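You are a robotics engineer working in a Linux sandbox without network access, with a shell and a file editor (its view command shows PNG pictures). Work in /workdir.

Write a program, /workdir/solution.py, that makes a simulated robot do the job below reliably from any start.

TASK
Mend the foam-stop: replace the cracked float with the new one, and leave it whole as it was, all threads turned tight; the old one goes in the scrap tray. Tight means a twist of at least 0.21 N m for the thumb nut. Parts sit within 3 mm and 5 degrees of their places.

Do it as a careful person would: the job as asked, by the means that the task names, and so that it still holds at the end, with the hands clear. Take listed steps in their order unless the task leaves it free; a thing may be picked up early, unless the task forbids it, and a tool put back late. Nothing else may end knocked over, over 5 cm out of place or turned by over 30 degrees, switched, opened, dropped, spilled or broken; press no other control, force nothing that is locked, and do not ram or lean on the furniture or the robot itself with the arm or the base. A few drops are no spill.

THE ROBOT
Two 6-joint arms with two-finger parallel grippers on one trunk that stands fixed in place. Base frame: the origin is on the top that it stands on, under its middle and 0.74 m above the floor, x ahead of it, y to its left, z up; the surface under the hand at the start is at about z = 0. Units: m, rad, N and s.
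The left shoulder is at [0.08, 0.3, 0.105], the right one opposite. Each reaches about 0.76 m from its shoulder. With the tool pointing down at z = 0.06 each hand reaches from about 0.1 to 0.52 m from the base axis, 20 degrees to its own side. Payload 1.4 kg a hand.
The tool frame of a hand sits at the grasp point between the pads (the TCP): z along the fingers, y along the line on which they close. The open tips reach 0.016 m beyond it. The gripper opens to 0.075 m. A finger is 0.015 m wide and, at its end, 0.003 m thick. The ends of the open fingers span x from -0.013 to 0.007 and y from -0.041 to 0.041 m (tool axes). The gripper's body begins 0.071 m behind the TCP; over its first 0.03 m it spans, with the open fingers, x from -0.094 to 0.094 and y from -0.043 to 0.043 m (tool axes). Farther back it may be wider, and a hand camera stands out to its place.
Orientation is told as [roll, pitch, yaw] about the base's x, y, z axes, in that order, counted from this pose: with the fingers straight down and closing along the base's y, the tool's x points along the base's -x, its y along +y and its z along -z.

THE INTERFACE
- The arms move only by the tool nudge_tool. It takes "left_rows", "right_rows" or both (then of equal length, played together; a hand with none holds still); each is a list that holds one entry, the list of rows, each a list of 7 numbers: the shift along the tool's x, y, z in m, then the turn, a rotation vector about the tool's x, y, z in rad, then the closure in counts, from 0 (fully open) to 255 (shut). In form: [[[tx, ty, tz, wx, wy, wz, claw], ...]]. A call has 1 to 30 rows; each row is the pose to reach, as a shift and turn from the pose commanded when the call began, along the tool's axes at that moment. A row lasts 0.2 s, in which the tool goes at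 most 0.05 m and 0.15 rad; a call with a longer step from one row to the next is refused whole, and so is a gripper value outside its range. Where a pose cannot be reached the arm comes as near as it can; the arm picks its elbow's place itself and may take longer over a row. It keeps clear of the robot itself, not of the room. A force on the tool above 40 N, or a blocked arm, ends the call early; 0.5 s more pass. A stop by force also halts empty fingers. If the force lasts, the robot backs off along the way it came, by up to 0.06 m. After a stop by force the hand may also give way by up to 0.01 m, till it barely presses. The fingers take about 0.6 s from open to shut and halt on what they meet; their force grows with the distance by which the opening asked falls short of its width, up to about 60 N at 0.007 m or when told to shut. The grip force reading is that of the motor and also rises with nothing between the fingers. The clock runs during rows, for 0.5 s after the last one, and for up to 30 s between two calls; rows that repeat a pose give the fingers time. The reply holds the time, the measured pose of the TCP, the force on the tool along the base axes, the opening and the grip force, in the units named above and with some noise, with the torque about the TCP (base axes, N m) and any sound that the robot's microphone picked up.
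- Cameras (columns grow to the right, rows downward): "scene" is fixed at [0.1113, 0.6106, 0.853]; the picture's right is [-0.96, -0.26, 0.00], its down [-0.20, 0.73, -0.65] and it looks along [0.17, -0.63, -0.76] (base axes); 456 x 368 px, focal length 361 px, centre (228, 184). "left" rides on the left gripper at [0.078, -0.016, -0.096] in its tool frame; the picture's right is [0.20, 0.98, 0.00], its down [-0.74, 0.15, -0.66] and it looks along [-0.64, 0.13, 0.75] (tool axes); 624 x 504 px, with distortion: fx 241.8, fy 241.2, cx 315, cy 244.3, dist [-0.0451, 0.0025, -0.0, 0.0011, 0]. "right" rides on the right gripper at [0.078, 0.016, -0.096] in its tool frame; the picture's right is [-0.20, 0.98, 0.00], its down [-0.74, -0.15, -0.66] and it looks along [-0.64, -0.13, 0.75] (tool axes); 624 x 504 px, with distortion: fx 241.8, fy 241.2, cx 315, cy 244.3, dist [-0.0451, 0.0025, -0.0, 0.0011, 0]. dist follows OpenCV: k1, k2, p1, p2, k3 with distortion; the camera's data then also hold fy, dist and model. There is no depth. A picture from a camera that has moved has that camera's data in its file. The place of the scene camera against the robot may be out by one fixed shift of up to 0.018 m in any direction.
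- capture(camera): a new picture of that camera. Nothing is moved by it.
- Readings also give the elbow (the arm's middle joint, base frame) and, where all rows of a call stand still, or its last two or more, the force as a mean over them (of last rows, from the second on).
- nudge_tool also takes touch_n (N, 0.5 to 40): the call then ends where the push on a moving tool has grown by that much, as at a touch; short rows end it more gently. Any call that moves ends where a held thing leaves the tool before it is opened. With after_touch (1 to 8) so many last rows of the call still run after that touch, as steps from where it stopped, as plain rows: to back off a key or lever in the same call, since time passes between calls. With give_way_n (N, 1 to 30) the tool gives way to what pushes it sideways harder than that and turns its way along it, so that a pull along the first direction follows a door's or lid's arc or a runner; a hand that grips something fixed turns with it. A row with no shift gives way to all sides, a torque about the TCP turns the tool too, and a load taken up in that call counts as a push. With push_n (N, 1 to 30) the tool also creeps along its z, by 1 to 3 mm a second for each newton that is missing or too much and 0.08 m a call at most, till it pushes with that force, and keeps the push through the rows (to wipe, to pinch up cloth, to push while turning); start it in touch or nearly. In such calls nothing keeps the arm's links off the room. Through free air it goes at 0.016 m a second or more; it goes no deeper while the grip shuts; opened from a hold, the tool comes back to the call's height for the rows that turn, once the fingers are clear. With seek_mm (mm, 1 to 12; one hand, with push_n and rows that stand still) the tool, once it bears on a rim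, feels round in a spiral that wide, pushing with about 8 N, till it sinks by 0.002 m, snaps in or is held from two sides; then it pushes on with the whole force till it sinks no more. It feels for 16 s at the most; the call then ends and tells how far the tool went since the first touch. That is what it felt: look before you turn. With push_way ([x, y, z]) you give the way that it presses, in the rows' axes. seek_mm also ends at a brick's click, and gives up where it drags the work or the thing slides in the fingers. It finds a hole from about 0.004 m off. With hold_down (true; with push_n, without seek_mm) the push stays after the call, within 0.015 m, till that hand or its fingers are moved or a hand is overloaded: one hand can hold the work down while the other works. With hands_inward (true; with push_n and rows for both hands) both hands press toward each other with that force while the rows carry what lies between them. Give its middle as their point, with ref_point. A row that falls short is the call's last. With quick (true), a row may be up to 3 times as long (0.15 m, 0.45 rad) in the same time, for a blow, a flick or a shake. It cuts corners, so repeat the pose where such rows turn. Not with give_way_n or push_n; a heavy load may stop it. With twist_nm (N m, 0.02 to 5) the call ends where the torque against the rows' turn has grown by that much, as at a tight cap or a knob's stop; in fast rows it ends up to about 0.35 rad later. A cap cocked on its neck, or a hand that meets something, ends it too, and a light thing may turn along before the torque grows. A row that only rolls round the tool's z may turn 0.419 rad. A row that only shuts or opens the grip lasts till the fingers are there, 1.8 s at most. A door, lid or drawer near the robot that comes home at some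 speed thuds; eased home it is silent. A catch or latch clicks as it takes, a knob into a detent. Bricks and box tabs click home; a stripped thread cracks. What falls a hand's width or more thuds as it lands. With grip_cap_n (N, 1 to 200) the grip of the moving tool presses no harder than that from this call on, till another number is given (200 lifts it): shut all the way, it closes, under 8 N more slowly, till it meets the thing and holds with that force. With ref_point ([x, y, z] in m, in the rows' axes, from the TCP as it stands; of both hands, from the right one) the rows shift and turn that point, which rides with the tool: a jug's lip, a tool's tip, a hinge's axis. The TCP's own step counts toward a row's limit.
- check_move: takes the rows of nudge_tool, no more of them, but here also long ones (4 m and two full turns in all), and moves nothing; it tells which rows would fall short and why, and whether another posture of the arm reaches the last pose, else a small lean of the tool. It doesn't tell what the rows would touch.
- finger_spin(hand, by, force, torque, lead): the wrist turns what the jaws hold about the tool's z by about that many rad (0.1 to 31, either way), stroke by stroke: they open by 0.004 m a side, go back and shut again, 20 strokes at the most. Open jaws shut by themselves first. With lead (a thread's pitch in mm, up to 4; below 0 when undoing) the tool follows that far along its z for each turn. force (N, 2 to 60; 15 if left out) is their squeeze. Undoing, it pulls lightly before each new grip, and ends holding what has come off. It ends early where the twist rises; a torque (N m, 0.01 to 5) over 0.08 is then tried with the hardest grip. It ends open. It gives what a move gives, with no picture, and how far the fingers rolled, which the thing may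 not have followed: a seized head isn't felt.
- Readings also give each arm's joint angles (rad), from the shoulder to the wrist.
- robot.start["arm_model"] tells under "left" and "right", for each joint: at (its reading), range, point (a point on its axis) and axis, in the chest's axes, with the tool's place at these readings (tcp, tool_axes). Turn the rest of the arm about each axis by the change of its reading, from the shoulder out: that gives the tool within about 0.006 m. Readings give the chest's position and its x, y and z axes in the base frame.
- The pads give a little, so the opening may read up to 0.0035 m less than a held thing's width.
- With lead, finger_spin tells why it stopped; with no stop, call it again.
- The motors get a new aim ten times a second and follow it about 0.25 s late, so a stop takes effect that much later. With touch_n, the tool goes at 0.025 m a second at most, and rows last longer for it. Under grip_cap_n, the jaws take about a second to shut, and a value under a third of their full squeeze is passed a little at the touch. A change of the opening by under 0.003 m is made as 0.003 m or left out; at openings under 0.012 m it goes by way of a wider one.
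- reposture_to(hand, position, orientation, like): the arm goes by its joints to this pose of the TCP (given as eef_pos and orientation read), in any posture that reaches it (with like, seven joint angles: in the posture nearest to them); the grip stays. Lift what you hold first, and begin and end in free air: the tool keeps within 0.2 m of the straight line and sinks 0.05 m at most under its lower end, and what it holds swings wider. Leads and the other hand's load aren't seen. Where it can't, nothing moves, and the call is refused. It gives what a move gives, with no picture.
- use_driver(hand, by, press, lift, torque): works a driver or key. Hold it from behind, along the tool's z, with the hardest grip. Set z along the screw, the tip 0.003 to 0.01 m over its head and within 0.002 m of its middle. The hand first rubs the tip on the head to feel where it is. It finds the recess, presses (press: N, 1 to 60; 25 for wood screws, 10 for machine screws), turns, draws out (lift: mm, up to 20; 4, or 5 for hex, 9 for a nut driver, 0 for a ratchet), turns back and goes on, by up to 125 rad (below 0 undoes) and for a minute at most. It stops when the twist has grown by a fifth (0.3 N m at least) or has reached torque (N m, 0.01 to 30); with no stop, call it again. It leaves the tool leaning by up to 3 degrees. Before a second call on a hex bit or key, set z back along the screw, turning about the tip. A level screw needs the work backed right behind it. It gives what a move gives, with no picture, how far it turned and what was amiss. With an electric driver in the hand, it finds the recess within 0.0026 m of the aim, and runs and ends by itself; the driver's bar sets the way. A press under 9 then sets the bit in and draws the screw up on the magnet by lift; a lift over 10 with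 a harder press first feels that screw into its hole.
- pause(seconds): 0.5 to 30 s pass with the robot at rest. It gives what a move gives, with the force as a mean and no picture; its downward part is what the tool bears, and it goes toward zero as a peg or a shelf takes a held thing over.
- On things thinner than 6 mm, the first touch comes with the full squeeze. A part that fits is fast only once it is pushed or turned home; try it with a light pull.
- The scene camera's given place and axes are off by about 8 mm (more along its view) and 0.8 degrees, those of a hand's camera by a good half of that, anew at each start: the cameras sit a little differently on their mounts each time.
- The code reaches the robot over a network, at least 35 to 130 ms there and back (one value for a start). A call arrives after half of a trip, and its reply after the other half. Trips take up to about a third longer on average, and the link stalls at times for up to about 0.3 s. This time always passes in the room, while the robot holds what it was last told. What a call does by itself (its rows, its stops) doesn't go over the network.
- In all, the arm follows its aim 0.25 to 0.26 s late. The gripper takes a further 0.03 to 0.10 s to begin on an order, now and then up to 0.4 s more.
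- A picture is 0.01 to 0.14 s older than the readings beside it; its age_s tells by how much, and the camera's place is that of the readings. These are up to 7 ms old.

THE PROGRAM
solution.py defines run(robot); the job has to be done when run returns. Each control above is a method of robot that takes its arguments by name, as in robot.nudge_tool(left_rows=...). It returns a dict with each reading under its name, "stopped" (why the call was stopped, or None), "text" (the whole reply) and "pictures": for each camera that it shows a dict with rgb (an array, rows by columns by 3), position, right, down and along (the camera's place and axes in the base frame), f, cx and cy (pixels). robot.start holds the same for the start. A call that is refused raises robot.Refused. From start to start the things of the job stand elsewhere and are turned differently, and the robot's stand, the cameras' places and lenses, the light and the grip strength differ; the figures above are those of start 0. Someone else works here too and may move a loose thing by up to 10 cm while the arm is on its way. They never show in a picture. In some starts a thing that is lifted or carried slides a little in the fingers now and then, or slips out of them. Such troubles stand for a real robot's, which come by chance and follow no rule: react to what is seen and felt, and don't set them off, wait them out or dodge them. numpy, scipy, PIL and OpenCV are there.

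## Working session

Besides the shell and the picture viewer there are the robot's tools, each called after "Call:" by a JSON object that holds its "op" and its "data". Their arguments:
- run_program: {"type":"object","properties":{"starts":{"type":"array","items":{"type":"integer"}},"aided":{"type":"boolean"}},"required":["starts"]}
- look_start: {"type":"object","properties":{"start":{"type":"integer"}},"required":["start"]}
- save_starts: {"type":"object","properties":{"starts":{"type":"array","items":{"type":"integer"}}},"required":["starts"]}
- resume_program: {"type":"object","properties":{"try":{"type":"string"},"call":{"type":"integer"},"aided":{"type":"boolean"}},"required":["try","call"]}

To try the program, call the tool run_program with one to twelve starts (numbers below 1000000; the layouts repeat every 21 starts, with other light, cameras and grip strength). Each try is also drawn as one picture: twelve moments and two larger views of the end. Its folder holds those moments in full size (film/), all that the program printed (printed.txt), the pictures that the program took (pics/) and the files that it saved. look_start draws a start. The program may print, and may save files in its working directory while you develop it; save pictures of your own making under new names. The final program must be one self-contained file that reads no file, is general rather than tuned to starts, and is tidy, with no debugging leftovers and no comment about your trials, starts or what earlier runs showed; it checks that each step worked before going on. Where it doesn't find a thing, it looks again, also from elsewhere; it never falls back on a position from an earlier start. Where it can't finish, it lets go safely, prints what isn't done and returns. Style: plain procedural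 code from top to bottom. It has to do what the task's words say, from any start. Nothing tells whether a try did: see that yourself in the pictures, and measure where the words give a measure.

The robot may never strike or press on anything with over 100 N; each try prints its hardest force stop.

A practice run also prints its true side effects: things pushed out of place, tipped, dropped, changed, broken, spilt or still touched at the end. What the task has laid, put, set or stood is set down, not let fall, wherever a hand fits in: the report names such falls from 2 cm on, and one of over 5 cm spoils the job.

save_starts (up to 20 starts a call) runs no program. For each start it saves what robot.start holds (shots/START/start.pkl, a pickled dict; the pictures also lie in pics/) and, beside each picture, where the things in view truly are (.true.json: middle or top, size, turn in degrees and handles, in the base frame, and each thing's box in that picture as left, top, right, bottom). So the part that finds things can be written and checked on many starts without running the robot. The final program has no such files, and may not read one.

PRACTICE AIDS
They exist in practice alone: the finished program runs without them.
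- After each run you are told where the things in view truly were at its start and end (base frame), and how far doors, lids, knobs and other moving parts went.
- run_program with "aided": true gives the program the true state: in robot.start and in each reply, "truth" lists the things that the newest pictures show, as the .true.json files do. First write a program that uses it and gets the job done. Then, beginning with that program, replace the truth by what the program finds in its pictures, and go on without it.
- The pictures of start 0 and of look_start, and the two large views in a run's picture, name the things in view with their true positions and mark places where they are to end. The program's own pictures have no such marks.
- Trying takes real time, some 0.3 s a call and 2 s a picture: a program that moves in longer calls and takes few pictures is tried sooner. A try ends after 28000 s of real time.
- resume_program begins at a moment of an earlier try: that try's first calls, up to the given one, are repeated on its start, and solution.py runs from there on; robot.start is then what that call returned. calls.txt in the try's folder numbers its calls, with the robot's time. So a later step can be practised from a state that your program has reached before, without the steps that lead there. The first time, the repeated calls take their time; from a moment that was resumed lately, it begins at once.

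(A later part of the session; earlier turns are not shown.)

```bash
sed -n 1300,1877p /workdir/solution.py
```

```text
def find_tray(job):
    for heading, reach in [(0, 0.24), (-25, 0.26), (25, 0.26), (0, 0.32), (50, 0.26), (0, 0.18), (-45, 0.2)]:
        view = lookout(job, "left", heading, reach)
        job.tray = spot_tray(job, view)
        if job.tray is not None:
            return view
    raise GiveUp("the scrap tray wasn't found")


# Taking parts up and setting them down

def upright(job, hand, p):
    """Pose of an upright part at p, with its x along the hand's heading."""
    return frame(p, rot([0, 0, heading_to(job, hand, p)]))


def grip_pose(P, height, heading, tilt, depth=PAD):
    """Tool pose that has the point at this height on a part between its pads, this far beyond the TCP."""
    return aim(place(P, height * UP), heading, tilt) @ frame(-depth * UP)


def holding(job, hand, P):
    """Tool pose at which the part in the hand has pose P."""
    return P @ inv(job.held[hand][1])


def carrying(job, hand, p):
    return holding(job, hand, upright(job, hand, p))


def held_pose(job, hand):
    return tool(job, hand) @ job.held[hand][1]


def held_tip(job, hand):
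    """The quarter turns from upright that the part in the hand is nearest to, as an angle."""
    P = held_pose(job, hand)
    return np.round(np.arctan2(-P[2, 0], P[2, 2]) / (np.pi / 2)) * np.pi / 2


def take_hold(job, hand, part, P):
    """Notes that the fingers hold the part that has pose P."""
    G = inv(tool(job, hand)) @ P
    G[1, 3] = 0
    job.held[hand], job.gripped = (part, G, G), job.reply[hand + "_opening"]
    part.pose, part.mounted = None, False


def grasp(job, hand, part, P):
    """Shuts the fingers on a part that has pose P; tells whether they hold it."""
    opening = set_claw(job, hand, 255, grip_cap_n=25)
    if abs(opening - part.width) > 0.004:
        open_to(job, hand, part.width + ROOM)
        return False
    take_hold(job, hand, part, P)
    return True


def release(job, hand):
    part, job.held[hand] = job.held[hand][0], None
    open_to(job, hand, part.width + 0.018)


def can_visit(job, hand, T):
    """Whether the hand can come down to a pose on the table, with a little to spare, without running into its arm."""
    inward = drawn_in(job, hand, T, 0.008)
    if not (reachable(job, hand, frame(0.012 * UP) @ T) and reachable(job, hand, inward)):
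        return False
    above = path(job, hand, tool(job, hand), raised(T, max(0.13, T[2, 3])), 0.1)
    poses = [leaned(job, hand, pose) for pose in above[::-3][::-1] + [frame(0.04 * UP) @ T]] + [inward]
    reply = job.robot.check_move(**{hand + "_rows": [rows_to(job, hand, poses)]})
    return not reply.get(hand + " hand would fall short")


def over_table(T):
    """How far the fingertips and the gripper's body stay above the table."""
    heights = place(T, hand_points(0.05))[:, 2]
    return min(heights[len(PALM):].min(), heights[:len(PALM)].min() - 0.003)


def ways_to_take(job, hand, part, wanted):
    """Cost, heading, tip and tilt for each way to take a part from the table, and the tip that the part is to
    get. wanted tells that this is the hand which is to have it; the right hand has to have it upright."""
    p, heading, tip = lie_of(part, part.pose)
    radial = heading_to(job, hand, p)
    if is_level(tip):
        sides = product(radial + np.arange(-120, 121, 15) * DEG, (tip, -tip) if tip else (tip,))
    elif len(part.tips) == 2:
        sides = product((heading, heading + np.pi), (tip, -tip))
    else:
        sides = [(heading, tip), (heading + np.pi, -tip)]
    for heading, tip in sides:
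        turn = abs(wrap(heading - radial))
        if turn > 125 * DEG:
            continue
        if wanted and hand == "right" and tip == 0:
            yield turn, heading, tip, part.tilt, None
        elif wanted and hand == "right":
            after = np.sign(tip) * np.pi / 2 * (abs(tip) > 2)
            for tilt in np.arange(-52, 61, 4) * DEG:
                if -52 * DEG <= tilt + tip - after <= 60 * DEG:
                    yield 3 + 0.3 * turn + 0.3 * max(abs(tilt), abs(tilt + tip - after)), heading, tip, tilt, after
        after = None if wanted and hand == "left" else tip
        for tilt in np.array([10, 0, 25, -15, 40, -30, 52]) * DEG:
            yield 6 + 0.5 * turn + 2 * abs(tilt - 8 * DEG), heading, tip, tilt, after


def choose_grip(job, hand, part, wanted):
    """The best way to take a part from the table: its pose, the tool's pose and the tip that it is to get.
    Grips that have failed before come last."""
    work_with(job, hand)
    p, things, choices = spot_of(part), posts(job, part), []
    X = np.r_[hand_points(part.width + ROOM), hand_points(part.width + ROOM / 4)[len(PALM):]]
    for cost, heading, tip, tilt, after in ways_to_take(job, hand, part, wanted):
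        P = resting(part, p, heading, tip)
        then = resting(part, p, heading, tip if after is None else after) @ inv(P)
        for depth, height in product(np.arange(PAD, 0.0125, 0.001), part.grips[1:] if tip else part.grips[:1]):
            T = grip_pose(P, height, heading, tilt, depth)
            above = min(over_table(T), over_table(then @ T))
            if above > (0.004 if after not in (None, tip) else 0.002):
                break
        body, room = clearance(place(T, PALM), things), clearance(place(T, X), things)
        if above > 0 and body > 0.003 and room > -0.004:
            cost += 150 * max(0, 0.02 - room) + 1000 * max(0, -room) + 200 * max(0, 0.004 - above) + 30 * depth
            cost += 50 * max(0, lift_over(place(T, X[::2]), walls_near(job, p), 0.008))
            cost += 4 * sum(np.linalg.norm(gap(T, other) * [20, 20, 20, 1, 1, 1]) < 0.5 for other in job.failed)
            choices.append((cost, P, T, after))
    choices = (c for c in sorted(choices, key=lambda c: c[0]) if can_visit(job, hand, c[2]))
    return next(choices, None)


def take_from_table(job, hand, part, P, T):
    """Takes a part that is thought to have pose P with the tool at T, after a close look; tells whether it worked.
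    Where a fingertip is held back by something beside the part, the fingers draw closer."""
    before, claw = lie_of(part, part.pose), claw_for(part.width + ROOM)
    travel(job, hand, frame(0.04 * UP) @ T, claw)
    find_part(job, part, before[0], [survey(job, hand)])
    p, heading, tip = lie_of(part, part.pose)
    turn = 0.0 if is_level(tip) else wrap(heading - before[1], np.pi * (1 + (len(part.tips) > 2)))
    if tip != before[2] or abs(turn) > 0.3 or np.linalg.norm(p - before[0]) > 0.015:
        return False
    P, T = (frame(p, rot(turn * UP)) @ frame(-before[0]) @ pose for pose in (P, T))
    if tool(job, hand)[2, 3] > T[2, 3] + 0.06:
        travel(job, hand, frame(0.04 * UP) @ T, claw)
    settle(job, hand, leaned(job, hand, frame(0.025 * UP) @ T), tolerance=0.003, tries=2)
    short = feel(job, hand, T)
    if 0.004 < short < 0.014:
        set_claw(job, hand, claw_for(part.width + ROOM / 4))
        short = feel(job, hand, T)
    if short > 0.007:
        return False
    settle(job, hand, T, tolerance=0.0015, tries=2, touch_n=6)
    return grasp(job, hand, part, P)


def make_room(job, part):
    """Moves the part that is nearest to one which no hand can take."""
    others = [other for other in job.parts if other is not part and other.pose is not None]
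    other = min(others, key=lambda other: np.linalg.norm(spot_of(other) - spot_of(part)), default=None)
    if other is None or np.linalg.norm(spot_of(other) - spot_of(part)) > 0.16:
        raise GiveUp("the %s is where no hand can take it" % part.name)
    fetch(job, "right", other, False)
    put_down(job, "right", 0.0, polar(job, "right", -1.5 if spot_of(part)[1] > -0.42 else 0.0, 0.25))


def fetch(job, hand, part, may_clear=True):
    """Gets a part from the table into this hand. One that has fallen over is stood up first, and one that this
    hand can't take is brought over by the other."""
    for _ in range(12):
        for taker in (hand, OTHER[hand]):
            choice = choose_grip(job, taker, part, taker == hand)
            if choice:
                break
        if not choice and not may_clear:
            break
        if not choice:
            make_room(job, part)
            find_part(job, part, spot_of(part))
            continue
        _, P, T, after = choice
        job.failed.append(T)
        if take_from_table(job, taker, part, P, T):
            job.failed.pop()
            if after is None:
                return
            put_down(job, taker, after, polar(job, hand, part.aside, 0.25) if taker == hand else BETWEEN_HANDS)
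    raise GiveUp("the %s couldn't be picked up" % part.name)


def free_places(job, hand, tip, near):
    """Poses in which the held part can be put down with this tip and taken again, the nearest to a place first."""
    part, things = job.held[hand][0], posts(job)
    X, taken = hand_points(part.width + ROOM), [spot_of(o) for o in job.parts if o.pose is not None]
    taken += [p + 0.1 * unit(foot_of(job, "right") - p) for p in taken if part.height > 0.05]
    taken += [unit_pose(job)[:3, 3]]
    spots = [polar(job, "right", h * DEG, r) for h in range(-96, 70, 3) for r in np.arange(0.235, 0.45, 0.02)]
    for p in sorted(spots, key=lambda p: np.linalg.norm(p - near)):
        crowded = np.linalg.norm(p - taken, axis=1).min() < 0.1
        if crowded or off_plate(job, p) < 0.06 or clearance(p[None], job.walls) < 0.05:
            continue
        for turn in (0, 45, -45, 90, -90) if is_level(tip) else (90, -90, 60, -60, 0):
            P = resting(part, p, heading_to(job, hand, p) + turn * DEG, tip)
            T = holding(job, hand, P)
            if clearance(place(T, X), np.r_[things, walls_near(job, p)]) > 0.012 and can_visit(job, hand, T):
                yield P
                break


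def set_down(job, hand, P):
    """Lowers the held part to pose P, till the surface takes it, and lets go."""
    part = job.held[hand][0]
    go(job, hand, frame(0.03 * UP) @ holding(job, hand, P), pace=0.015)
    if feel(job, hand, frame(-0.004 * UP) @ holding(job, hand, P), 0.0055) > SLIDE + 0.006:
        return
    part.pose = resting(part, *lie_of(part, held_pose(job, hand)))
    release(job, hand)
    go(job, hand, frame(0.04 * UP) @ tool(job, hand), pace=0.015)


def put_down(job, hand, tip, near):
    """Sets the held part on a bare place of the table and sees where it stays."""
    part, blocked = job.held[hand][0], []
    for P in free_places(job, hand, tip, near):
        p = lie_of(part, P)[0]
        if any(np.linalg.norm(p - other) < 0.05 for other in blocked):
            continue
        with suppress(Blocked):
            travel(job, hand, frame(0.04 * UP) @ holding(job, hand, P))
            if bareness(job, survey(job, hand), p, 0.045) > 0.95 - 0.03 * len(blocked):
                set_down(job, hand, P)
        if not job.held[hand]:
            return find_part(job, part, p, [survey(job, hand)])
        blocked.append(p)
    raise GiveUp("there is no free place for the %s" % part.name)


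# The steps of the job

def over_unit(job, hand, part):
    """Brings the open hand to the foam-stop; returns that one's pose as the hand's camera shows it from there."""
    z, back = (0.195, 0.0) if hand == "right" else (0.13, 0.06)
    above = facing(job, hand, unit_pose(job)[:3, 3] + z * UP, part.tilt, back)
    travel(job, hand, above, claw=claw_for(part.width + ROOM))
    return see_unit(job, look(job, hand))


def lift_off(job, hand, G):
    """Lifts the part that the hand holds at pose G clear of the rod; tells whether it came off."""
    part = job.held[hand][0]
    if feel(job, hand, leaned(job, hand, frame((ROD_TOP + 0.012 - part.seat) * UP) @ G), 0.005) < 0.009:
        return True
    feel(job, hand, G)
    release(job, hand)
    part.mounted = True
    return False


def take_off(job, hand, part):
    """Takes a loose part off the foam-stop."""
    for _ in range(3):
        P = upright(job, hand, place(over_unit(job, hand, part), part.seat * UP))
        G = grip_pose(P, part.grips[0], heading_to(job, hand, P[:3, 3]), part.tilt)
        move(job, hand, G, pace=0.012)
        settle(job, hand, G, tolerance=0.001, tries=3)
        if grasp(job, hand, part, P) and lift_off(job, hand, G):
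            return
    raise GiveUp("the %s doesn't come off" % part.name)


def is_seated(job, part, z):
    """Whether a picture shows the part on the foam-stop with its underside at height z."""
    for tilt, back in ((20, 0.03), (30, 0.07)):
        travel(job, job.busy, facing(job, job.busy, unit_pose(job)[:3, 3] + 0.195 * UP, tilt * DEG, back))
        view = look(job, job.busy)
        P = inv(view["camera"]) @ see_unit(job, view) @ frame(z * UP)
        fit = fit_pose(view, part.shapes, P, [7e-4, 7e-4, 0.005, 0.015, 0.015, 1e-4], 8)
        clear = fit["share"] > (0.27 if part.colour else 0.5) and fit["count"] >= 18
        if clear and np.linalg.norm(gap(P, fit["T"])[:3]) < 0.003:
            return part.name != "cover" or unevenness(view, fit["T"], part) < 0.4
    return False


def thread_on(job, part):
    """Lowers the part in the right hand over the rod onto its seat and lets go; tells whether it went on."""
    hand = "right"
    mouth = 0.05 if part.name == "chamber" else ROD_TOP
    travel(job, hand, carrying(job, hand, place(unit_pose(job), (ROD_TOP + SLIDE + 0.01) * UP)))
    for miss in [(0, 0), (0, 0), (2, 0), (-2, 0), (0, 2), (0, -2)]:
        go(job, hand, carrying(job, hand, place(unit_pose(job), max(mouth + SLIDE + 0.006, 0.1) * UP)), pace=0.012)
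        view = look(job, hand)
        U = see_unit(job, view)
        see_held(job, hand, view)
        U = frame(upright(job, hand, U[:3, 3])[:3, :3] @ [*miss, 0] / 1000) @ U
        for z in (0.01, 0.005, 0.002, -0.002):
            move(job, hand, carrying(job, hand, place(U, (mouth + z) * UP)), pace=0.005, touch_n=6)
            check_held(job, hand)
        slack = 0.012 if part.name == "new float" else 0.0062
        if feel(job, hand, carrying(job, hand, place(U, (part.seat - 0.002) * UP)), 0.0035) < slack:
            release(job, hand)
            part.mounted = True
            return True
    return False


def put_on(job, part):
    """Gets a part onto the foam-stop; one that doesn't go on is put down and taken anew."""
    for _ in range(3):
        if part.pose is not None:
            fetch(job, "right", part)
        if part.mounted or thread_on(job, part):
            return
        put_down(job, "right", 0.0, polar(job, "right", part.aside, 0.235))
    raise GiveUp("the %s doesn't go onto the foam-stop" % part.name)


def nut_pose(job, up=0.0):
    """Tool pose round the nut's head, as upright as the arm allows."""
    p = unit_pose(job)[:3, 3] + (0.162 + up) * UP
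    for tilt in np.arange(0, 10, 0.5) * DEG:
        G = facing(job, "right", p, tilt) @ frame(-PAD * UP)
        if reachable(job, "right", frame(0.001 * UP) @ G):
            return G
    raise GiveUp("the hand can't stand upright over the thumb nut")


def rolled(job, G):
    return gap(G, tool(job, "right"))[5]


def roll_to(job, G, roll, sink=0.0, **options):
    """Rolls the right hand to this angle from pose G; returns the turns made."""
    before = rolled(job, G)
    n = max(1, int(np.ceil(abs(roll - before) / 0.41)))
    rows = [[0, 0, sink * k / n, 0, 0, (roll - before) * k / n, job.claw["right"]] for k in range(1, n + 1)]
    send(job, "right", rows, **options)
    return abs(rolled(job, G) - before) / (2 * np.pi)


def regrip(job, G, roll, force):
    """Opens round the nut, rolls the wrist to this angle and grips again."""
    open_to(job, "right", 0.044)
    roll_to(job, G, roll)
    if np.linalg.norm(gap(G, tool(job, "right"))[:3]) > 0.0015:
        settle(job, "right", G @ frame(R=rot(rolled(job, G) * UP)), tolerance=0.0012, tries=2)
    if abs(set_claw(job, "right", 255, grip_cap_n=force) - job.parts[0].width) > 0.004:
        lose(job, "right", job.parts[0], G[:3, 3])


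def undo_nut(job, nut):
    """Undoes the thumb nut till it lifts off. Near the thread's end each stroke begins a little the other way,
    so that a nut which sits askew on the first thread drops into it."""
    over_unit(job, "right", nut)
    settle(job, "right", nut_pose(job), pace=0.012, claw=claw_for(0.044))
    for _ in range(26):
        G = nut_pose(job, 0.0005 * min(job.undone, THREAD_TURNS))
        if job.undone < THREAD_TURNS - 0.9:
            regrip(job, G, STROKE, 25 if job.undone else 60)
            job.undone += max(0.1, roll_to(job, G, -STROKE, -0.0006))
            continue
        regrip(job, G, 1.0, 25)
        roll_to(job, G, STROKE)
        roll_to(job, G, -STROKE, -0.0006)
        x, y = tool(job, "right")[:2, 1]
        take_hold(job, "right", nut, frame(place(unit_pose(job), nut.seat * UP), rot(np.arctan2(-x, y) * UP)))
        if lift_off(job, "right", G @ frame(R=rot(rolled(job, G) * UP))):
            return
    raise GiveUp("the thumb nut doesn't come off")


def twist(job):
    return -np.dot(job.reply["right_moment"], tool(job, "right")[:3, 2])


def turn_home(job, G, idle):
    """Turns the nut on in small steps with the hardest grip, till it is tight or the twist falls off;
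    returns the most twist that was felt beyond the idle one."""
    regrip(job, G, -0.8, 200)
    felt = [0.0]
    while len(felt) <= 16 and max(felt) - 0.15 < felt[-1] < WANTED_TWIST:
        send(job, "right", [[0, 0, 0, 0, 0, 0.08, 255]] * 3)
        felt.append(twist(job) - idle)
    return max(felt)


def tighten_nut(job):
    """Runs the thumb nut down and tightens it; returns the turns made and the twist that was felt.
    A twist that is enough but less than the wanted one has to be felt twice."""
    G, turns, idle, peaks = nut_pose(job, 0.002), 0.0, [0.04], [0.0, 0.0]
    settle(job, "right", G, pace=0.012)
    while turns < 2 * THREAD_TURNS and len(peaks) < 12 and peaks[-1] < WANTED_TWIST and peaks[-2] < SURE_TWIST:
        regrip(job, G, -STROKE, 20)
        turns += max(0.1, roll_to(job, G, STROKE, 0.0006, twist_nm=0.12))
        if job.reply["stopped"] or (len(idle) >= 4 and twist(job) > np.median(idle) + 0.12):
            peaks = sorted(peaks + [turn_home(job, G, max(0.0, np.median(idle)))])
        else:
            idle.append(twist(job))
    open_to(job, "right", 0.05)
    move(job, "right", G)
    return turns, peaks[-1]


def remove(job, part):
    """Takes a part off the foam-stop and puts it aside."""
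    if part.mounted and part.name == "thumb nut":
        undo_nut(job, part)
    elif part.mounted:
        take_off(job, "right", part)
    if job.held["right"]:
        put_down(job, "right", 0.0, polar(job, "right", part.aside, 0.235))


def in_tray(job, part):
    """Whether the left hand's camera sees the part in the tray."""
    p = job.tray[:3, 3]
    view = lookout(job, "left", heading_to(job, "left", p) / DEG, min(0.36, reach_of(job, "left", p) - 0.01))
    job.tray = spot_tray(job, view)
    if job.tray is None:
        view = find_tray(job)
    return lies_in_tray(job, view, part)


def over_tray(job, tip):
    """Brings the part in the left hand over the tray; returns the pose in which it is to rest there."""
    part = job.held["left"][0]
    for _ in range(5):
        p = job.tray[:3, 3] * [1, 1, 0]
        P = resting(part, p + 0.004 * UP, heading_to(job, "left", p), tip)
        travel(job, "left", drawn_in(job, "left", frame(0.08 * UP) @ holding(job, "left", P), 0.03))
        job.tray = spot_tray(job, look(job, "left"))
        if job.tray is None:
            find_tray(job)
        elif np.linalg.norm(job.tray[:2, 3] - p[:2]) < 0.02:
            return frame(job.tray[:3, 3] * [1, 1, 0] - p) @ P
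    raise GiveUp("the scrap tray doesn't stay in sight")


def scrap(job, part):
    """Sets the old float into the scrap tray with the left hand."""
    for _ in range(5):
        if part.mounted:
            take_off(job, "left", part)
        elif not job.held["left"]:
            if in_tray(job, part):
                part.pose = None
                return
            find_part(job, part, job.tray[:3, 3] if part.pose is None else spot_of(part))
            fetch(job, "left", part)
        P = over_tray(job, held_tip(job, "left"))
        go(job, "left", frame(0.055 * UP) @ holding(job, "left", P))
        set_down(job, "left", P)
    raise GiveUp("the old float doesn't stay in the scrap tray")


def refit(job, part):
    """Puts a part onto the foam-stop; one that doesn't sit right is put aside, taken anew and put on again."""
    put_on(job, part)
    for _ in range(2):
        if is_seated(job, part, part.seat):
            return
        remove(job, part)
        put_on(job, part)


def fasten(job, nut):
    """Puts the thumb nut on and turns it tight; one that doesn't run down is taken off and started again."""
    for _ in range(3):
        if nut.mounted:
            over_unit(job, "right", nut)
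        put_on(job, nut)
        turns, felt = tighten_nut(job)
        print("The thumb nut took %.1f turns and a twist of %.2f N m." % (turns, felt))
        if felt > SURE_TWIST and (is_seated(job, nut, COVER_TOP) or turns > THREAD_TURNS - 1):
            return
        job.undone = max(0.0, THREAD_TURNS - turns) if felt > LEAST_TWIST else THREAD_TURNS
        undo_nut(job, nut)
    raise GiveUp("the thumb nut doesn't get tight")


def clear_cover(job, nut):
    """Takes the thumb nut off the cover where it has fallen beside the rod; tells whether it lay there."""
    rod = over_unit(job, "right", nut)[:3, 3]
    p = spot_on_cover(job, view_of(job, job.pictures[-1]), nut)
    if p is None:
        return False
    radial = heading_to(job, "right", p)
    heading = radial + wrap(np.arctan2(p[1] - rod[1], p[0] - rod[0]) - radial, np.pi)
    P = frame(p, rot(heading * UP))
    G = leaned(job, "right", grip_pose(P, 0.016, heading, 0.0))
    go(job, "right", frame(0.025 * UP) @ G, pace=0.015)
    feel(job, "right", G)
    if set_claw(job, "right", 255, grip_cap_n=25) < 0.012:
        lose(job, "right", nut, p)
    take_hold(job, "right", nut, P)
    put_down(job, "right", 0.0, polar(job, "right", nut.aside, 0.235))
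    return True


def recover(job, part):
    """After a part has left the fingers: finds out whether it is on the foam-stop or where it has fallen.
    One that fell over the rod and is nowhere on the table is felt for on the foam-stop, once. An old float that
    fell into the tray is taken again, to be set down there."""
    near = np.linalg.norm(job.fell - unit_pose(job)[:3, 3]) < 0.11
    open_to(job, job.busy, 0.075)
    job.reply = job.robot.pause(seconds=2)
    if near and is_seated(job, part, part.seat):
        part.mounted, part.pose = True, None
    elif near and part.name == "thumb nut" and clear_cover(job, part):
        return
    elif part.name == "old float" and in_tray(job, part):
        part.pose = spot_part(job, view_of(job, job.pictures[-1]), part)
        if part.pose is not None:
            with suppress(GiveUp):
                fetch(job, "left", part, False)
    elif not search(job, part, job.fell):
        if not near or job.unseen is part:
            raise GiveUp("the %s fell and wasn't found" % part.name)
        part.mounted, part.pose, job.unseen = True, None, part


def get_ready(job):
    """Finds the foam-stop, the new float and the tray, and calibrates both arms."""
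    for hand in OTHER:
        p = tool(job, hand)[:3, 3] * [1, 1, 0]
        go(job, hand, facing(job, hand, p + 0.2 * UP, 14 * DEG), pace=0.02)
    find_unit(job)
    learn_arm(job, "right")
    pictures = job.pictures[::-1]
    park(job, "right")
    learn_arm(job, "left")
    find_tray(job)
    find_part(job, job.parts[4], unit_pose(job)[:3, 3], pictures)


def withdraw(job):
    """Sets down whatever a hand still holds and takes the hands away."""
    hand = job.busy
    with suppress(GiveUp, Lost, job.robot.Refused):
        if job.held[hand]:
            put_down(job, hand, held_tip(job, hand), BETWEEN_HANDS if hand == "left" else polar(job, hand, -0.5, 0.25))
    with suppress(Lost, job.robot.Refused):
        if job.held[hand]:
            feel(job, hand, raised(tool(job, hand), 0.01))
    job.held[hand] = None
    try:
        open_to(job, hand, 0.075)
        park(job, job.busy)
    except (GiveUp, job.robot.Refused):
        print("The %s hand couldn't be taken away." % job.busy)


def run(robot):
    job = new_job(robot)
    nut, cover, chamber, old, new = job.parts
    steps = [(remove, nut), (remove, cover), (remove, chamber), (scrap, old),
             (refit, new), (refit, chamber), (refit, cover), (fasten, nut)]
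    try:
        get_ready(job)
        for _ in range(len(steps) + 20):
            do, part = steps[0]
            try:
                do(job, part)
                steps.pop(0)
            except Lost as lost:
                print("The %s has left the fingers." % lost.args[0].name)
                if do is not recover:
                    steps.insert(0, (recover, lost.args[0]))
            except Blocked as why:
                print("Trying again: %s." % why)
            if not steps:
                break
    except (GiveUp, robot.Refused) as why:
        print("Stopped: %s." % why)
    withdraw(job)
    if steps:
        print("Not done: %s." % ", ".join("%s the %s" % (do.__name__, part.name) for do, part in steps))
    else:
        print("The new float is in, the thumb nut is tight and the old float is in the scrap tray.")
```

```bash
cd /workdir/dev; mkdir -p old/v063; cp p?_*.py old/v063/; cp /workdir/solution.py old/v063/final.py; df -h /workdir | tail -1; free -m
```

```text
/dev/vda        252G   13G   69G  16% /
               total        used        free      shared  buff/cache   available
Mem:            3984         402        3152          13         686        3582
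Swap:              0           0           0
```

Call:
{"op": "run_program", "data": {"starts": [3012,3013,3014,3015,3016,3017,3018,3019,3020,3021,3022,3023]}}

```text
start 3012: the program ran to its end; ended at 496 s after 313 calls; force stops 0; side effects: none; picture: runs/063_start3012/film.png
truly, at the start (base frame, m): new float middle [0.219, -0.28, 0.02], turned -73.0 degrees; clear chamber middle [0.295, -0.152, 0.087], turned -90.0 degrees; chamber cover middle [0.295, -0.152, 0.136], turned -90.0 degrees; thumb nut middle [0.295, -0.152, 0.158], turned -90.0 degrees; cracked float middle [0.295, -0.152, 0.07], turned -90.0 degrees; scrap tray top [0.338, 0.245, 0.004], turned -70.0 degrees; scrap tray middle [0.338, 0.245, 0.015], turned -70.0 degrees; cup of pale blue paint middle [0.155, 0.128, 0.045], turned -78.0 degrees; leaflet middle [0.564, -0.004, 0.133], turned -90.0 degrees
truly, at the end (base frame, m): new float middle [0.295, -0.152, 0.07], turned -21.0 degrees; clear chamber middle [0.296, -0.153, 0.087], turned -91.0 degrees; chamber cover middle [0.295, -0.152, 0.136], turned -90.0 degrees; thumb nut middle [0.295, -0.152, 0.158], turned -90.0 degrees; cracked float middle [0.339, 0.247, 0.024], turned -39.0 degrees; scrap tray top [0.338, 0.245, 0.004], turned -70.0 degrees; scrap tray middle [0.338, 0.245, 0.015], turned -70.0 degrees; cup of pale blue paint middle [0.155, 0.128, 0.045], turned -78.0 degrees; leaflet middle [0.564, -0.004, 0.133], turned -90.0 degrees
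The thumb nut has left the fingers.
The thumb nut took 6.1 turns and a twist of 0.50 N m.
The new float is in, the thumb nut is tight and the old float is in the scrap tray.

start 3013: the program ran to its end; ended at 471 s after 295 calls; force stops 0; side effects: none; picture: runs/063_start3013/film.png
truly, at the start (base frame, m): new float middle [0.307, -0.311, 0.02], turned 169.0 degrees; clear chamber middle [0.245, -0.152, 0.087], turned -90.0 degrees; chamber cover middle [0.245, -0.152, 0.136], turned -90.0 degrees; thumb nut middle [0.245, -0.152, 0.158], turned -90.0 degrees; cracked float middle [0.245, -0.152, 0.07], turned -90.0 degrees; scrap tray top [0.36, 0.306, 0.004], turned -54.0 degrees; scrap tray middle [0.36, 0.306, 0.015], turned -54.0 degrees; leaflet middle [0.53, -0.052, 0.133], turned -94.0 degrees; cup of pale blue paint middle [0.105, 0.128, 0.045], turned -78.0 degrees
truly, at the end (base frame, m): new float middle [0.245, -0.152, 0.07], turned -152.0 degrees; clear chamber middle [0.246, -0.152, 0.087], turned -90.0 degrees; chamber cover middle [0.246, -0.152, 0.136], turned -90.0 degrees; thumb nut middle [0.245, -0.152, 0.158], turned -85.0 degrees; cracked float middle [0.367, 0.308, 0.024], turned -16.0 degrees; scrap tray top [0.36, 0.306, 0.004], turned -54.0 degrees; scrap tray middle [0.36, 0.306, 0.015], turned -54.0 degrees; cup of pale blue paint middle [0.105, 0.128, 0.045], turned -78.0 degrees; leaflet middle [0.53, -0.052, 0.133], turned -94.0 degrees
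The thumb nut took 6.1 turns and a twist of 0.42 N m.
The new float is in, the thumb nut is tight and the old float is in the scrap tray.

start 3014: the program ran to its end; ended at 508 s after 306 calls; force stops 0; side effects: none; picture: runs/063_start3014/film.png
truly, at the start (base frame, m): new float middle [0.259, -0.266, 0.02], turned 111.0 degrees; clear chamber middle [0.295, -0.152, 0.087], turned -90.0 degrees; chamber cover middle [0.295, -0.152, 0.136], turned -90.0 degrees; thumb nut middle [0.295, -0.152, 0.158], turned -90.0 degrees; cracked float middle [0.295, -0.152, 0.07], turned -90.0 degrees; scrap tray top [0.385, 0.231, 0.004], turned -109.0 degrees; scrap tray middle [0.385, 0.231, 0.015], turned -109.0 degrees; cup of pale blue paint middle [0.155, 0.128, 0.045], turned -78.0 degrees; leaflet middle [0.614, -0.012, 0.133], turned -92.0 degrees
truly, at the end (base frame, m): new float middle [0.296, -0.152, 0.07], turned 149.0 degrees; clear chamber middle [0.296, -0.152, 0.087], turned -90.0 degrees; chamber cover middle [0.295, -0.152, 0.136], turned -91.0 degrees; thumb nut middle [0.295, -0.152, 0.158], turned -68.0 degrees; cracked float middle [0.387, 0.232, 0.024], turned -39.0 degrees; scrap tray top [0.385, 0.231, 0.004], turned -109.0 degrees; scrap tray middle [0.385, 0.231, 0.015], turned -109.0 degrees; cup of pale blue paint middle [0.155, 0.128, 0.045], turned -78.0 degrees
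The thumb nut took 6.0 turns and a twist of 0.47 N m.
The new float is in, the thumb nut is tight and the old float is in the scrap tray.

start 3015: the program ran to its end; ended at 477 s after 310 calls; force stops 0; side effects: none; picture: runs/063_start3015/film.png
truly, at the start (base frame, m): new float middle [0.183, -0.192, 0.02], turned 146.0 degrees; clear chamber middle [0.295, -0.152, 0.087], turned -90.0 degrees; chamber cover middle [0.295, -0.152, 0.136], turned -90.0 degrees; thumb nut middle [0.295, -0.152, 0.158], turned -90.0 degrees; cracked float middle [0.295, -0.152, 0.07], turned -90.0 degrees; scrap tray top [0.366, 0.28, 0.004], turned -82.0 degrees; scrap tray middle [0.366, 0.28, 0.015], turned -82.0 degrees; leaflet middle [0.54, -0.194, 0.133], turned -94.0 degrees; cup of pale blue paint middle [0.155, 0.128, 0.045], turned -78.0 degrees
truly, at the end (base frame, m): clear chamber middle [0.295, -0.152, 0.087], turned -90.0 degrees; chamber cover middle [0.295, -0.152, 0.136], turned -99.0 degrees; thumb nut middle [0.295, -0.152, 0.158], turned -76.0 degrees; cracked float middle [0.368, 0.279, 0.024], turned -31.0 degrees; scrap tray top [0.366, 0.28, 0.004], turned -82.0 degrees; scrap tray middle [0.366, 0.28, 0.015], turned -82.0 degrees; cup of pale blue paint middle [0.155, 0.128, 0.045], turned -78.0 degrees; leaflet middle [0.54, -0.194, 0.133], turned -94.0 degrees
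The thumb nut took 6.1 turns and a twist of 0.44 N m.
The new float is in, the thumb nut is tight and the old float is in the scrap tray.

start 3016: the program ran to its end; ended at 589 s after 371 calls; force stops 0; side effects: none; picture: runs/063_start3016/film.png
truly, at the start (base frame, m): new float middle [0.19, -0.186, 0.02], turned 128.0 degrees; clear chamber middle [0.295, -0.152, 0.087], turned -90.0 degrees; chamber cover middle [0.295, -0.152, 0.136], turned -90.0 degrees; thumb nut middle [0.295, -0.152, 0.158], turned -90.0 degrees; cracked float middle [0.295, -0.152, 0.07], turned -90.0 degrees; scrap tray top [0.353, 0.297, 0.004], turned -88.0 degrees; leaflet middle [0.491, -0.242, 0.133], turned -101.0 degrees; scrap tray middle [0.353, 0.297, 0.015], turned -88.0 degrees; cup of pale blue paint middle [0.155, 0.128, 0.045], turned -78.0 degrees
truly, at the end (base frame, m): new float middle [0.294, -0.152, 0.07], turned 151.0 degrees; clear chamber middle [0.295, -0.152, 0.087], turned 119.0 degrees; chamber cover middle [0.295, -0.152, 0.136], turned -130.0 degrees; thumb nut middle [0.295, -0.152, 0.158], turned -77.0 degrees; cracked float middle [0.356, 0.298, 0.024], turned -28.0 degrees; scrap tray top [0.353, 0.297, 0.004], turned -88.0 degrees; scrap tray middle [0.353, 0.297, 0.015], turned -88.0 degrees; cup of pale blue paint middle [0.155, 0.128, 0.045], turned -78.0 degrees; leaflet middle [0.492, -0.242, 0.133], turned -101.0 degrees
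The chamber has left the fingers.
The cover has left the fingers.
The thumb nut took 6.1 turns and a twist of 0.36 N m.
The new float is in, the thumb nut is tight and the old float is in the scrap tray.

start 3017: the program ran to its end; ended at 506 s after 313 calls; force stops 0; side effects: none; picture: runs/063_start3017/film.png
truly, at the start (base frame, m): new float middle [0.35, -0.215, 0.02], turned -96.0 degrees; clear chamber middle [0.295, -0.102, 0.087], turned -90.0 degrees; chamber cover middle [0.295, -0.102, 0.136], turned -90.0 degrees; thumb nut middle [0.295, -0.102, 0.158], turned -90.0 degrees; cracked float middle [0.295, -0.102, 0.07], turned -90.0 degrees; scrap tray top [0.36, 0.342, 0.004], turned -60.0 degrees; scrap tray middle [0.36, 0.342, 0.015], turned -60.0 degrees; cup of pale blue paint middle [0.155, 0.178, 0.045], turned -78.0 degrees; leaflet middle [0.612, -0.028, 0.133], turned -90.0 degrees
truly, at the end (base frame, m): new float middle [0.296, -0.101, 0.07], turned -41.0 degrees; clear chamber middle [0.295, -0.101, 0.087], turned -90.0 degrees; chamber cover middle [0.295, -0.101, 0.136], turned -91.0 degrees; thumb nut middle [0.295, -0.102, 0.158], turned -121.0 degrees; cracked float middle [0.365, 0.342, 0.024], turned -22.0 degrees; scrap tray top [0.36, 0.342, 0.004], turned -60.0 degrees; scrap tray middle [0.36, 0.342, 0.015], turned -60.0 degrees; cup of pale blue paint middle [0.155, 0.178, 0.045], turned -78.0 degrees
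The thumb nut took 6.2 turns and a twist of 0.37 N m.
The new float is in, the thumb nut is tight and the old float is in the scrap tray.

start 3018: the program ran to its end; ended at 499 s after 300 calls; force stops 0; side effects: none; picture: runs/063_start3018/film.png
truly, at the start (base frame, m): new float middle [0.331, -0.439, 0.02], turned 148.0 degrees; clear chamber middle [0.295, -0.152, 0.087], turned -90.0 degrees; chamber cover middle [0.295, -0.152, 0.136], turned -90.0 degrees; thumb nut middle [0.295, -0.152, 0.158], turned -90.0 degrees; scrap tray top [0.461, 0.326, 0.004], turned -86.0 degrees; scrap tray middle [0.461, 0.326, 0.015], turned -86.0 degrees; leaflet middle [0.544, -0.193, 0.133], turned -77.0 degrees; cup of pale blue paint middle [0.155, 0.128, 0.045], turned -78.0 degrees
truly, at the end (base frame, m): clear chamber middle [0.295, -0.152, 0.087], turned -84.0 degrees; chamber cover middle [0.295, -0.151, 0.136], turned -4.0 degrees; thumb nut middle [0.295, -0.152, 0.158], turned -103.0 degrees; cracked float middle [0.465, 0.327, 0.024], turned -23.0 degrees; scrap tray top [0.461, 0.326, 0.004], turned -86.0 degrees; scrap tray middle [0.461, 0.326, 0.015], turned -86.0 degrees; cup of pale blue paint middle [0.155, 0.128, 0.045], turned -78.0 degrees; leaflet middle [0.544, -0.193, 0.133], turned -77.0 degrees
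The thumb nut took 6.1 turns and a twist of 0.37 N m.
The new float is in, the thumb nut is tight and the old float is in the scrap tray.

start 3019: the program ran to its end; ended at 511 s after 312 calls; force stops 0; side effects: none; picture: runs/063_start3019/film.png
truly, at the start (base frame, m): new float middle [0.189, -0.253, 0.02], turned -115.0 degrees; clear chamber middle [0.245, -0.152, 0.087], turned -90.0 degrees; chamber cover middle [0.245, -0.152, 0.136], turned -90.0 degrees; thumb nut middle [0.245, -0.152, 0.158], turned -90.0 degrees; cracked float middle [0.245, -0.152, 0.07], turned -90.0 degrees; scrap tray top [0.423, 0.302, 0.004], turned -96.0 degrees; scrap tray middle [0.423, 0.302, 0.015], turned -96.0 degrees; leaflet middle [0.426, -0.248, 0.133], turned -93.0 degrees; cup of pale blue paint middle [0.105, 0.128, 0.045], turned -78.0 degrees
truly, at the end (base frame, m): new float middle [0.245, -0.153, 0.07], turned -67.0 degrees; clear chamber middle [0.245, -0.152, 0.087], turned -45.0 degrees; chamber cover middle [0.245, -0.152, 0.136], turned -90.0 degrees; thumb nut middle [0.245, -0.152, 0.158], turned -97.0 degrees; cracked float middle [0.428, 0.304, 0.024], turned -21.0 degrees; scrap tray top [0.423, 0.302, 0.004], turned -96.0 degrees; scrap tray middle [0.423, 0.302, 0.015], turned -96.0 degrees; leaflet middle [0.426, -0.248, 0.133], turned -93.0 degrees; cup of pale blue paint middle [0.105, 0.128, 0.045], turned -78.0 degrees
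The thumb nut took 6.1 turns and a twist of 0.37 N m.
The new float is in, the thumb nut is tight and the old float is in the scrap tray.

start 3020: the program ran to its end; ended at 620 s after 401 calls; force stops 0; side effects: none; picture: runs/063_start3020/film.png
truly, at the start (base frame, m): new float middle [0.15, -0.16, 0.02], turned 55.0 degrees; clear chamber middle [0.245, -0.152, 0.087], turned -90.0 degrees; chamber cover middle [0.245, -0.152, 0.136], turned -90.0 degrees; thumb nut middle [0.245, -0.152, 0.158], turned -90.0 degrees; cracked float middle [0.245, -0.152, 0.07], turned -90.0 degrees; scrap tray top [0.394, 0.315, 0.004], turned -52.0 degrees; scrap tray middle [0.394, 0.315, 0.015], turned -52.0 degrees; leaflet middle [0.448, -0.109, 0.133], turned -89.0 degrees; cup of pale blue paint middle [0.105, 0.128, 0.045], turned -78.0 degrees
truly, at the end (base frame, m): new float middle [0.245, -0.152, 0.07], turned 31.0 degrees; clear chamber middle [0.245, -0.152, 0.087], turned -83.0 degrees; chamber cover middle [0.245, -0.152, 0.136], turned -87.0 degrees; thumb nut middle [0.245, -0.152, 0.158], turned -78.0 degrees; cracked float middle [0.392, 0.317, 0.024], turned -19.0 degrees; scrap tray top [0.394, 0.315, 0.004], turned -52.0 degrees; scrap tray middle [0.394, 0.315, 0.015], turned -52.0 degrees; cup of pale blue paint middle [0.105, 0.128, 0.045], turned -78.0 degrees; leaflet middle [0.448, -0.109, 0.133], turned -89.0 degrees
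The new float has left the fingers.
The thumb nut has left the fingers.
The thumb nut took 6.1 turns and a twist of 0.39 N m.
The new float is in, the thumb nut is tight and the old float is in the scrap tray.

start 3021: the program ran to its end; ended at 494 s after 294 calls; force stops 0; side effects: none; picture: runs/063_start3021/film.png
truly, at the start (base frame, m): new float middle [0.283, -0.309, 0.02], turned 85.0 degrees; clear chamber middle [0.245, -0.152, 0.087], turned -90.0 degrees; chamber cover middle [0.245, -0.152, 0.136], turned -90.0 degrees; thumb nut middle [0.245, -0.152, 0.158], turned -90.0 degrees; cracked float middle [0.245, -0.152, 0.07], turned -90.0 degrees; scrap tray top [0.326, 0.231, 0.004], turned -70.0 degrees; scrap tray middle [0.326, 0.231, 0.015], turned -70.0 degrees; leaflet middle [0.542, -0.001, 0.133], turned -92.0 degrees; cup of pale blue paint middle [0.105, 0.128, 0.045], turned -78.0 degrees
truly, at the end (base frame, m): new float middle [0.245, -0.152, 0.07], turned 126.0 degrees; clear chamber middle [0.244, -0.152, 0.087], turned -76.0 degrees; chamber cover middle [0.244, -0.152, 0.136], turned 40.0 degrees; thumb nut middle [0.245, -0.152, 0.158], turned -87.0 degrees; cracked float middle [0.328, 0.232, 0.024], turned -36.0 degrees; scrap tray top [0.326, 0.231, 0.004], turned -70.0 degrees; scrap tray middle [0.326, 0.231, 0.015], turned -70.0 degrees; cup of pale blue paint middle [0.105, 0.128, 0.045], turned -78.0 degrees; leaflet middle [0.542, -0.001, 0.133], turned -92.0 degrees
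The thumb nut took 6.4 turns and a twist of 0.46 N m.
The new float is in, the thumb nut is tight and the old float is in the scrap tray.

start 3022: the program ran to its end; ended at 504 s after 322 calls; force stops 0; side effects: none; picture: runs/063_start3022/film.png
truly, at the start (base frame, m): new float middle [0.379, -0.423, 0.02], turned 113.0 degrees; clear chamber middle [0.295, -0.152, 0.087], turned -90.0 degrees; chamber cover middle [0.295, -0.152, 0.136], turned -90.0 degrees; thumb nut middle [0.295, -0.152, 0.158], turned -90.0 degrees; cracked float middle [0.295, -0.152, 0.07], turned -90.0 degrees; scrap tray top [0.489, 0.312, 0.004], turned -51.0 degrees; scrap tray middle [0.489, 0.312, 0.015], turned -51.0 degrees; cup of pale blue paint middle [0.155, 0.128, 0.045], turned -78.0 degrees; leaflet middle [0.539, -0.023, 0.133], turned -79.0 degrees
truly, at the end (base frame, m): new float middle [0.294, -0.153, 0.07], turned 167.0 degrees; clear chamber middle [0.295, -0.152, 0.087], turned -90.0 degrees; chamber cover middle [0.295, -0.152, 0.136], turned -89.0 degrees; thumb nut middle [0.295, -0.152, 0.158], turned -69.0 degrees; cracked float middle [0.489, 0.316, 0.02], turned -87.0 degrees; scrap tray top [0.489, 0.312, 0.004], turned -51.0 degrees; scrap tray middle [0.489, 0.312, 0.015], turned -51.0 degrees; cup of pale blue paint middle [0.155, 0.128, 0.045], turned -78.0 degrees; leaflet middle [0.539, -0.023, 0.133], turned -79.0 degrees
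The old float has left the fingers.
The thumb nut took 6.1 turns and a twist of 0.37 N m.
The new float is in, the thumb nut is tight and the old float is in the scrap tray.

start 3023: the program ran to its end; ended at 534 s after 323 calls; force stops 0; side effects: none; picture: runs/063_start3023/film.png
truly, at the start (base frame, m): new float middle [0.354, -0.321, 0.02], turned -164.0 degrees; clear chamber middle [0.295, -0.152, 0.087], turned -90.0 degrees; chamber cover middle [0.295, -0.152, 0.136], turned -90.0 degrees; thumb nut middle [0.295, -0.152, 0.158], turned -90.0 degrees; cracked float middle [0.295, -0.152, 0.07], turned -90.0 degrees; scrap tray top [0.459, 0.33, 0.004], turned -79.0 degrees; scrap tray middle [0.459, 0.33, 0.015], turned -79.0 degrees; leaflet middle [0.54, -0.049, 0.133], turned -90.0 degrees; cup of pale blue paint middle [0.155, 0.128, 0.045], turned -78.0 degrees
truly, at the end (base frame, m): new float middle [0.295, -0.152, 0.07], turned -127.0 degrees; clear chamber middle [0.295, -0.153, 0.087], turned -91.0 degrees; chamber cover middle [0.295, -0.152, 0.136], turned -103.0 degrees; thumb nut middle [0.295, -0.152, 0.158], turned -76.0 degrees; cracked float middle [0.466, 0.328, 0.024], turned -29.0 degrees; scrap tray top [0.46, 0.33, 0.004], turned -79.0 degrees; scrap tray middle [0.46, 0.33, 0.015], turned -79.0 degrees; cup of pale blue paint middle [0.155, 0.128, 0.045], turned -78.0 degrees; leaflet middle [0.54, -0.049, 0.133], turned -90.0 degrees
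The cover has left the fingers.
The thumb nut took 6.0 turns and a twist of 0.36 N m.
The new float is in, the thumb nut is tight and the old float is in the scrap tray.
```

View /workdir/runs/063_start3015/film.png

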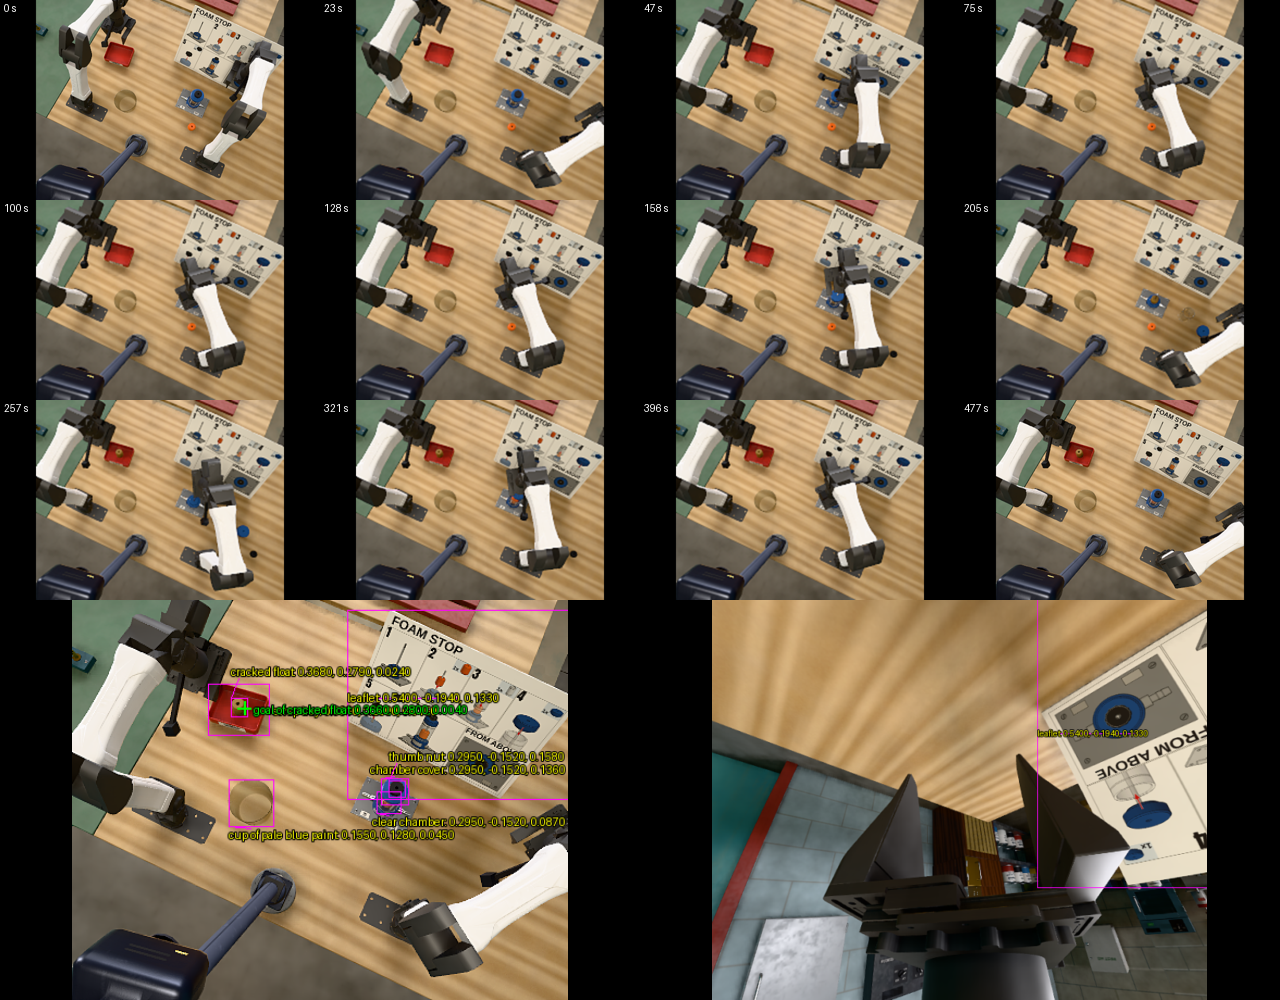

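```bash
cd /workdir; ls runs/063_start3018 runs/063_start3018/pics | tail -30; ls runs/063_start3015/pics | tail -12; cat dev/mont.py
```

```text
174_left.json
174_left.png
179_right.json
179_right.png
188_right.json
188_right.png
198_right.json
198_right.png
201_right.json
201_right.png
210_right.json
210_right.png
218_right.json
218_right.png
222_right.json
222_right.png
229_right.json
229_right.png
238_right.json
238_right.png
241_right.json
241_right.png
244_right.json
244_right.png
247_right.json
247_right.png
255_right.json
255_right.png
341_right.json
341_right.png
232_right.json
232_right.png
239_right.json
239_right.png
248_right.json
248_right.png
251_right.json
251_right.png
261_right.json
261_right.png
350_right.json
350_right.png
import sys,glob
from PIL import Image,ImageDraw
# usage: mont.py out cols scale files...
out,cols,sc=sys.argv[1],int(sys.argv[2]),float(sys.argv[3]); fs=sys.argv[4:]
ims=[Image.open(f).convert('RGB') for f in fs]
w=int(max(i.size[0] for i in ims)*sc); h=int(max(i.size[1] for i in ims)*sc)
W=Image.new('RGB',(w*cols,h*((len(ims)+cols-1)//cols)))
for k,(f,im) in enumerate(zip(fs,ims)):
    im=im.resize((int(im.size[0]*sc),int(im.size[1]*sc)),Image.LANCZOS); ImageDraw.Draw(im).text((3,3),f.split('/')[-1],fill=(0,255,0)); W.paste(im,((k%cols)*w,(k//cols)*h))
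W.save(out)
```

```bash
cd /workdir; python3 dev/mont.py /tmp/m.png 3 0.7 runs/063_start3015/pics/{239,251,350}_right.png runs/063_start3018/pics/{229,244,341}_right.png
```

```text
(no output)
```

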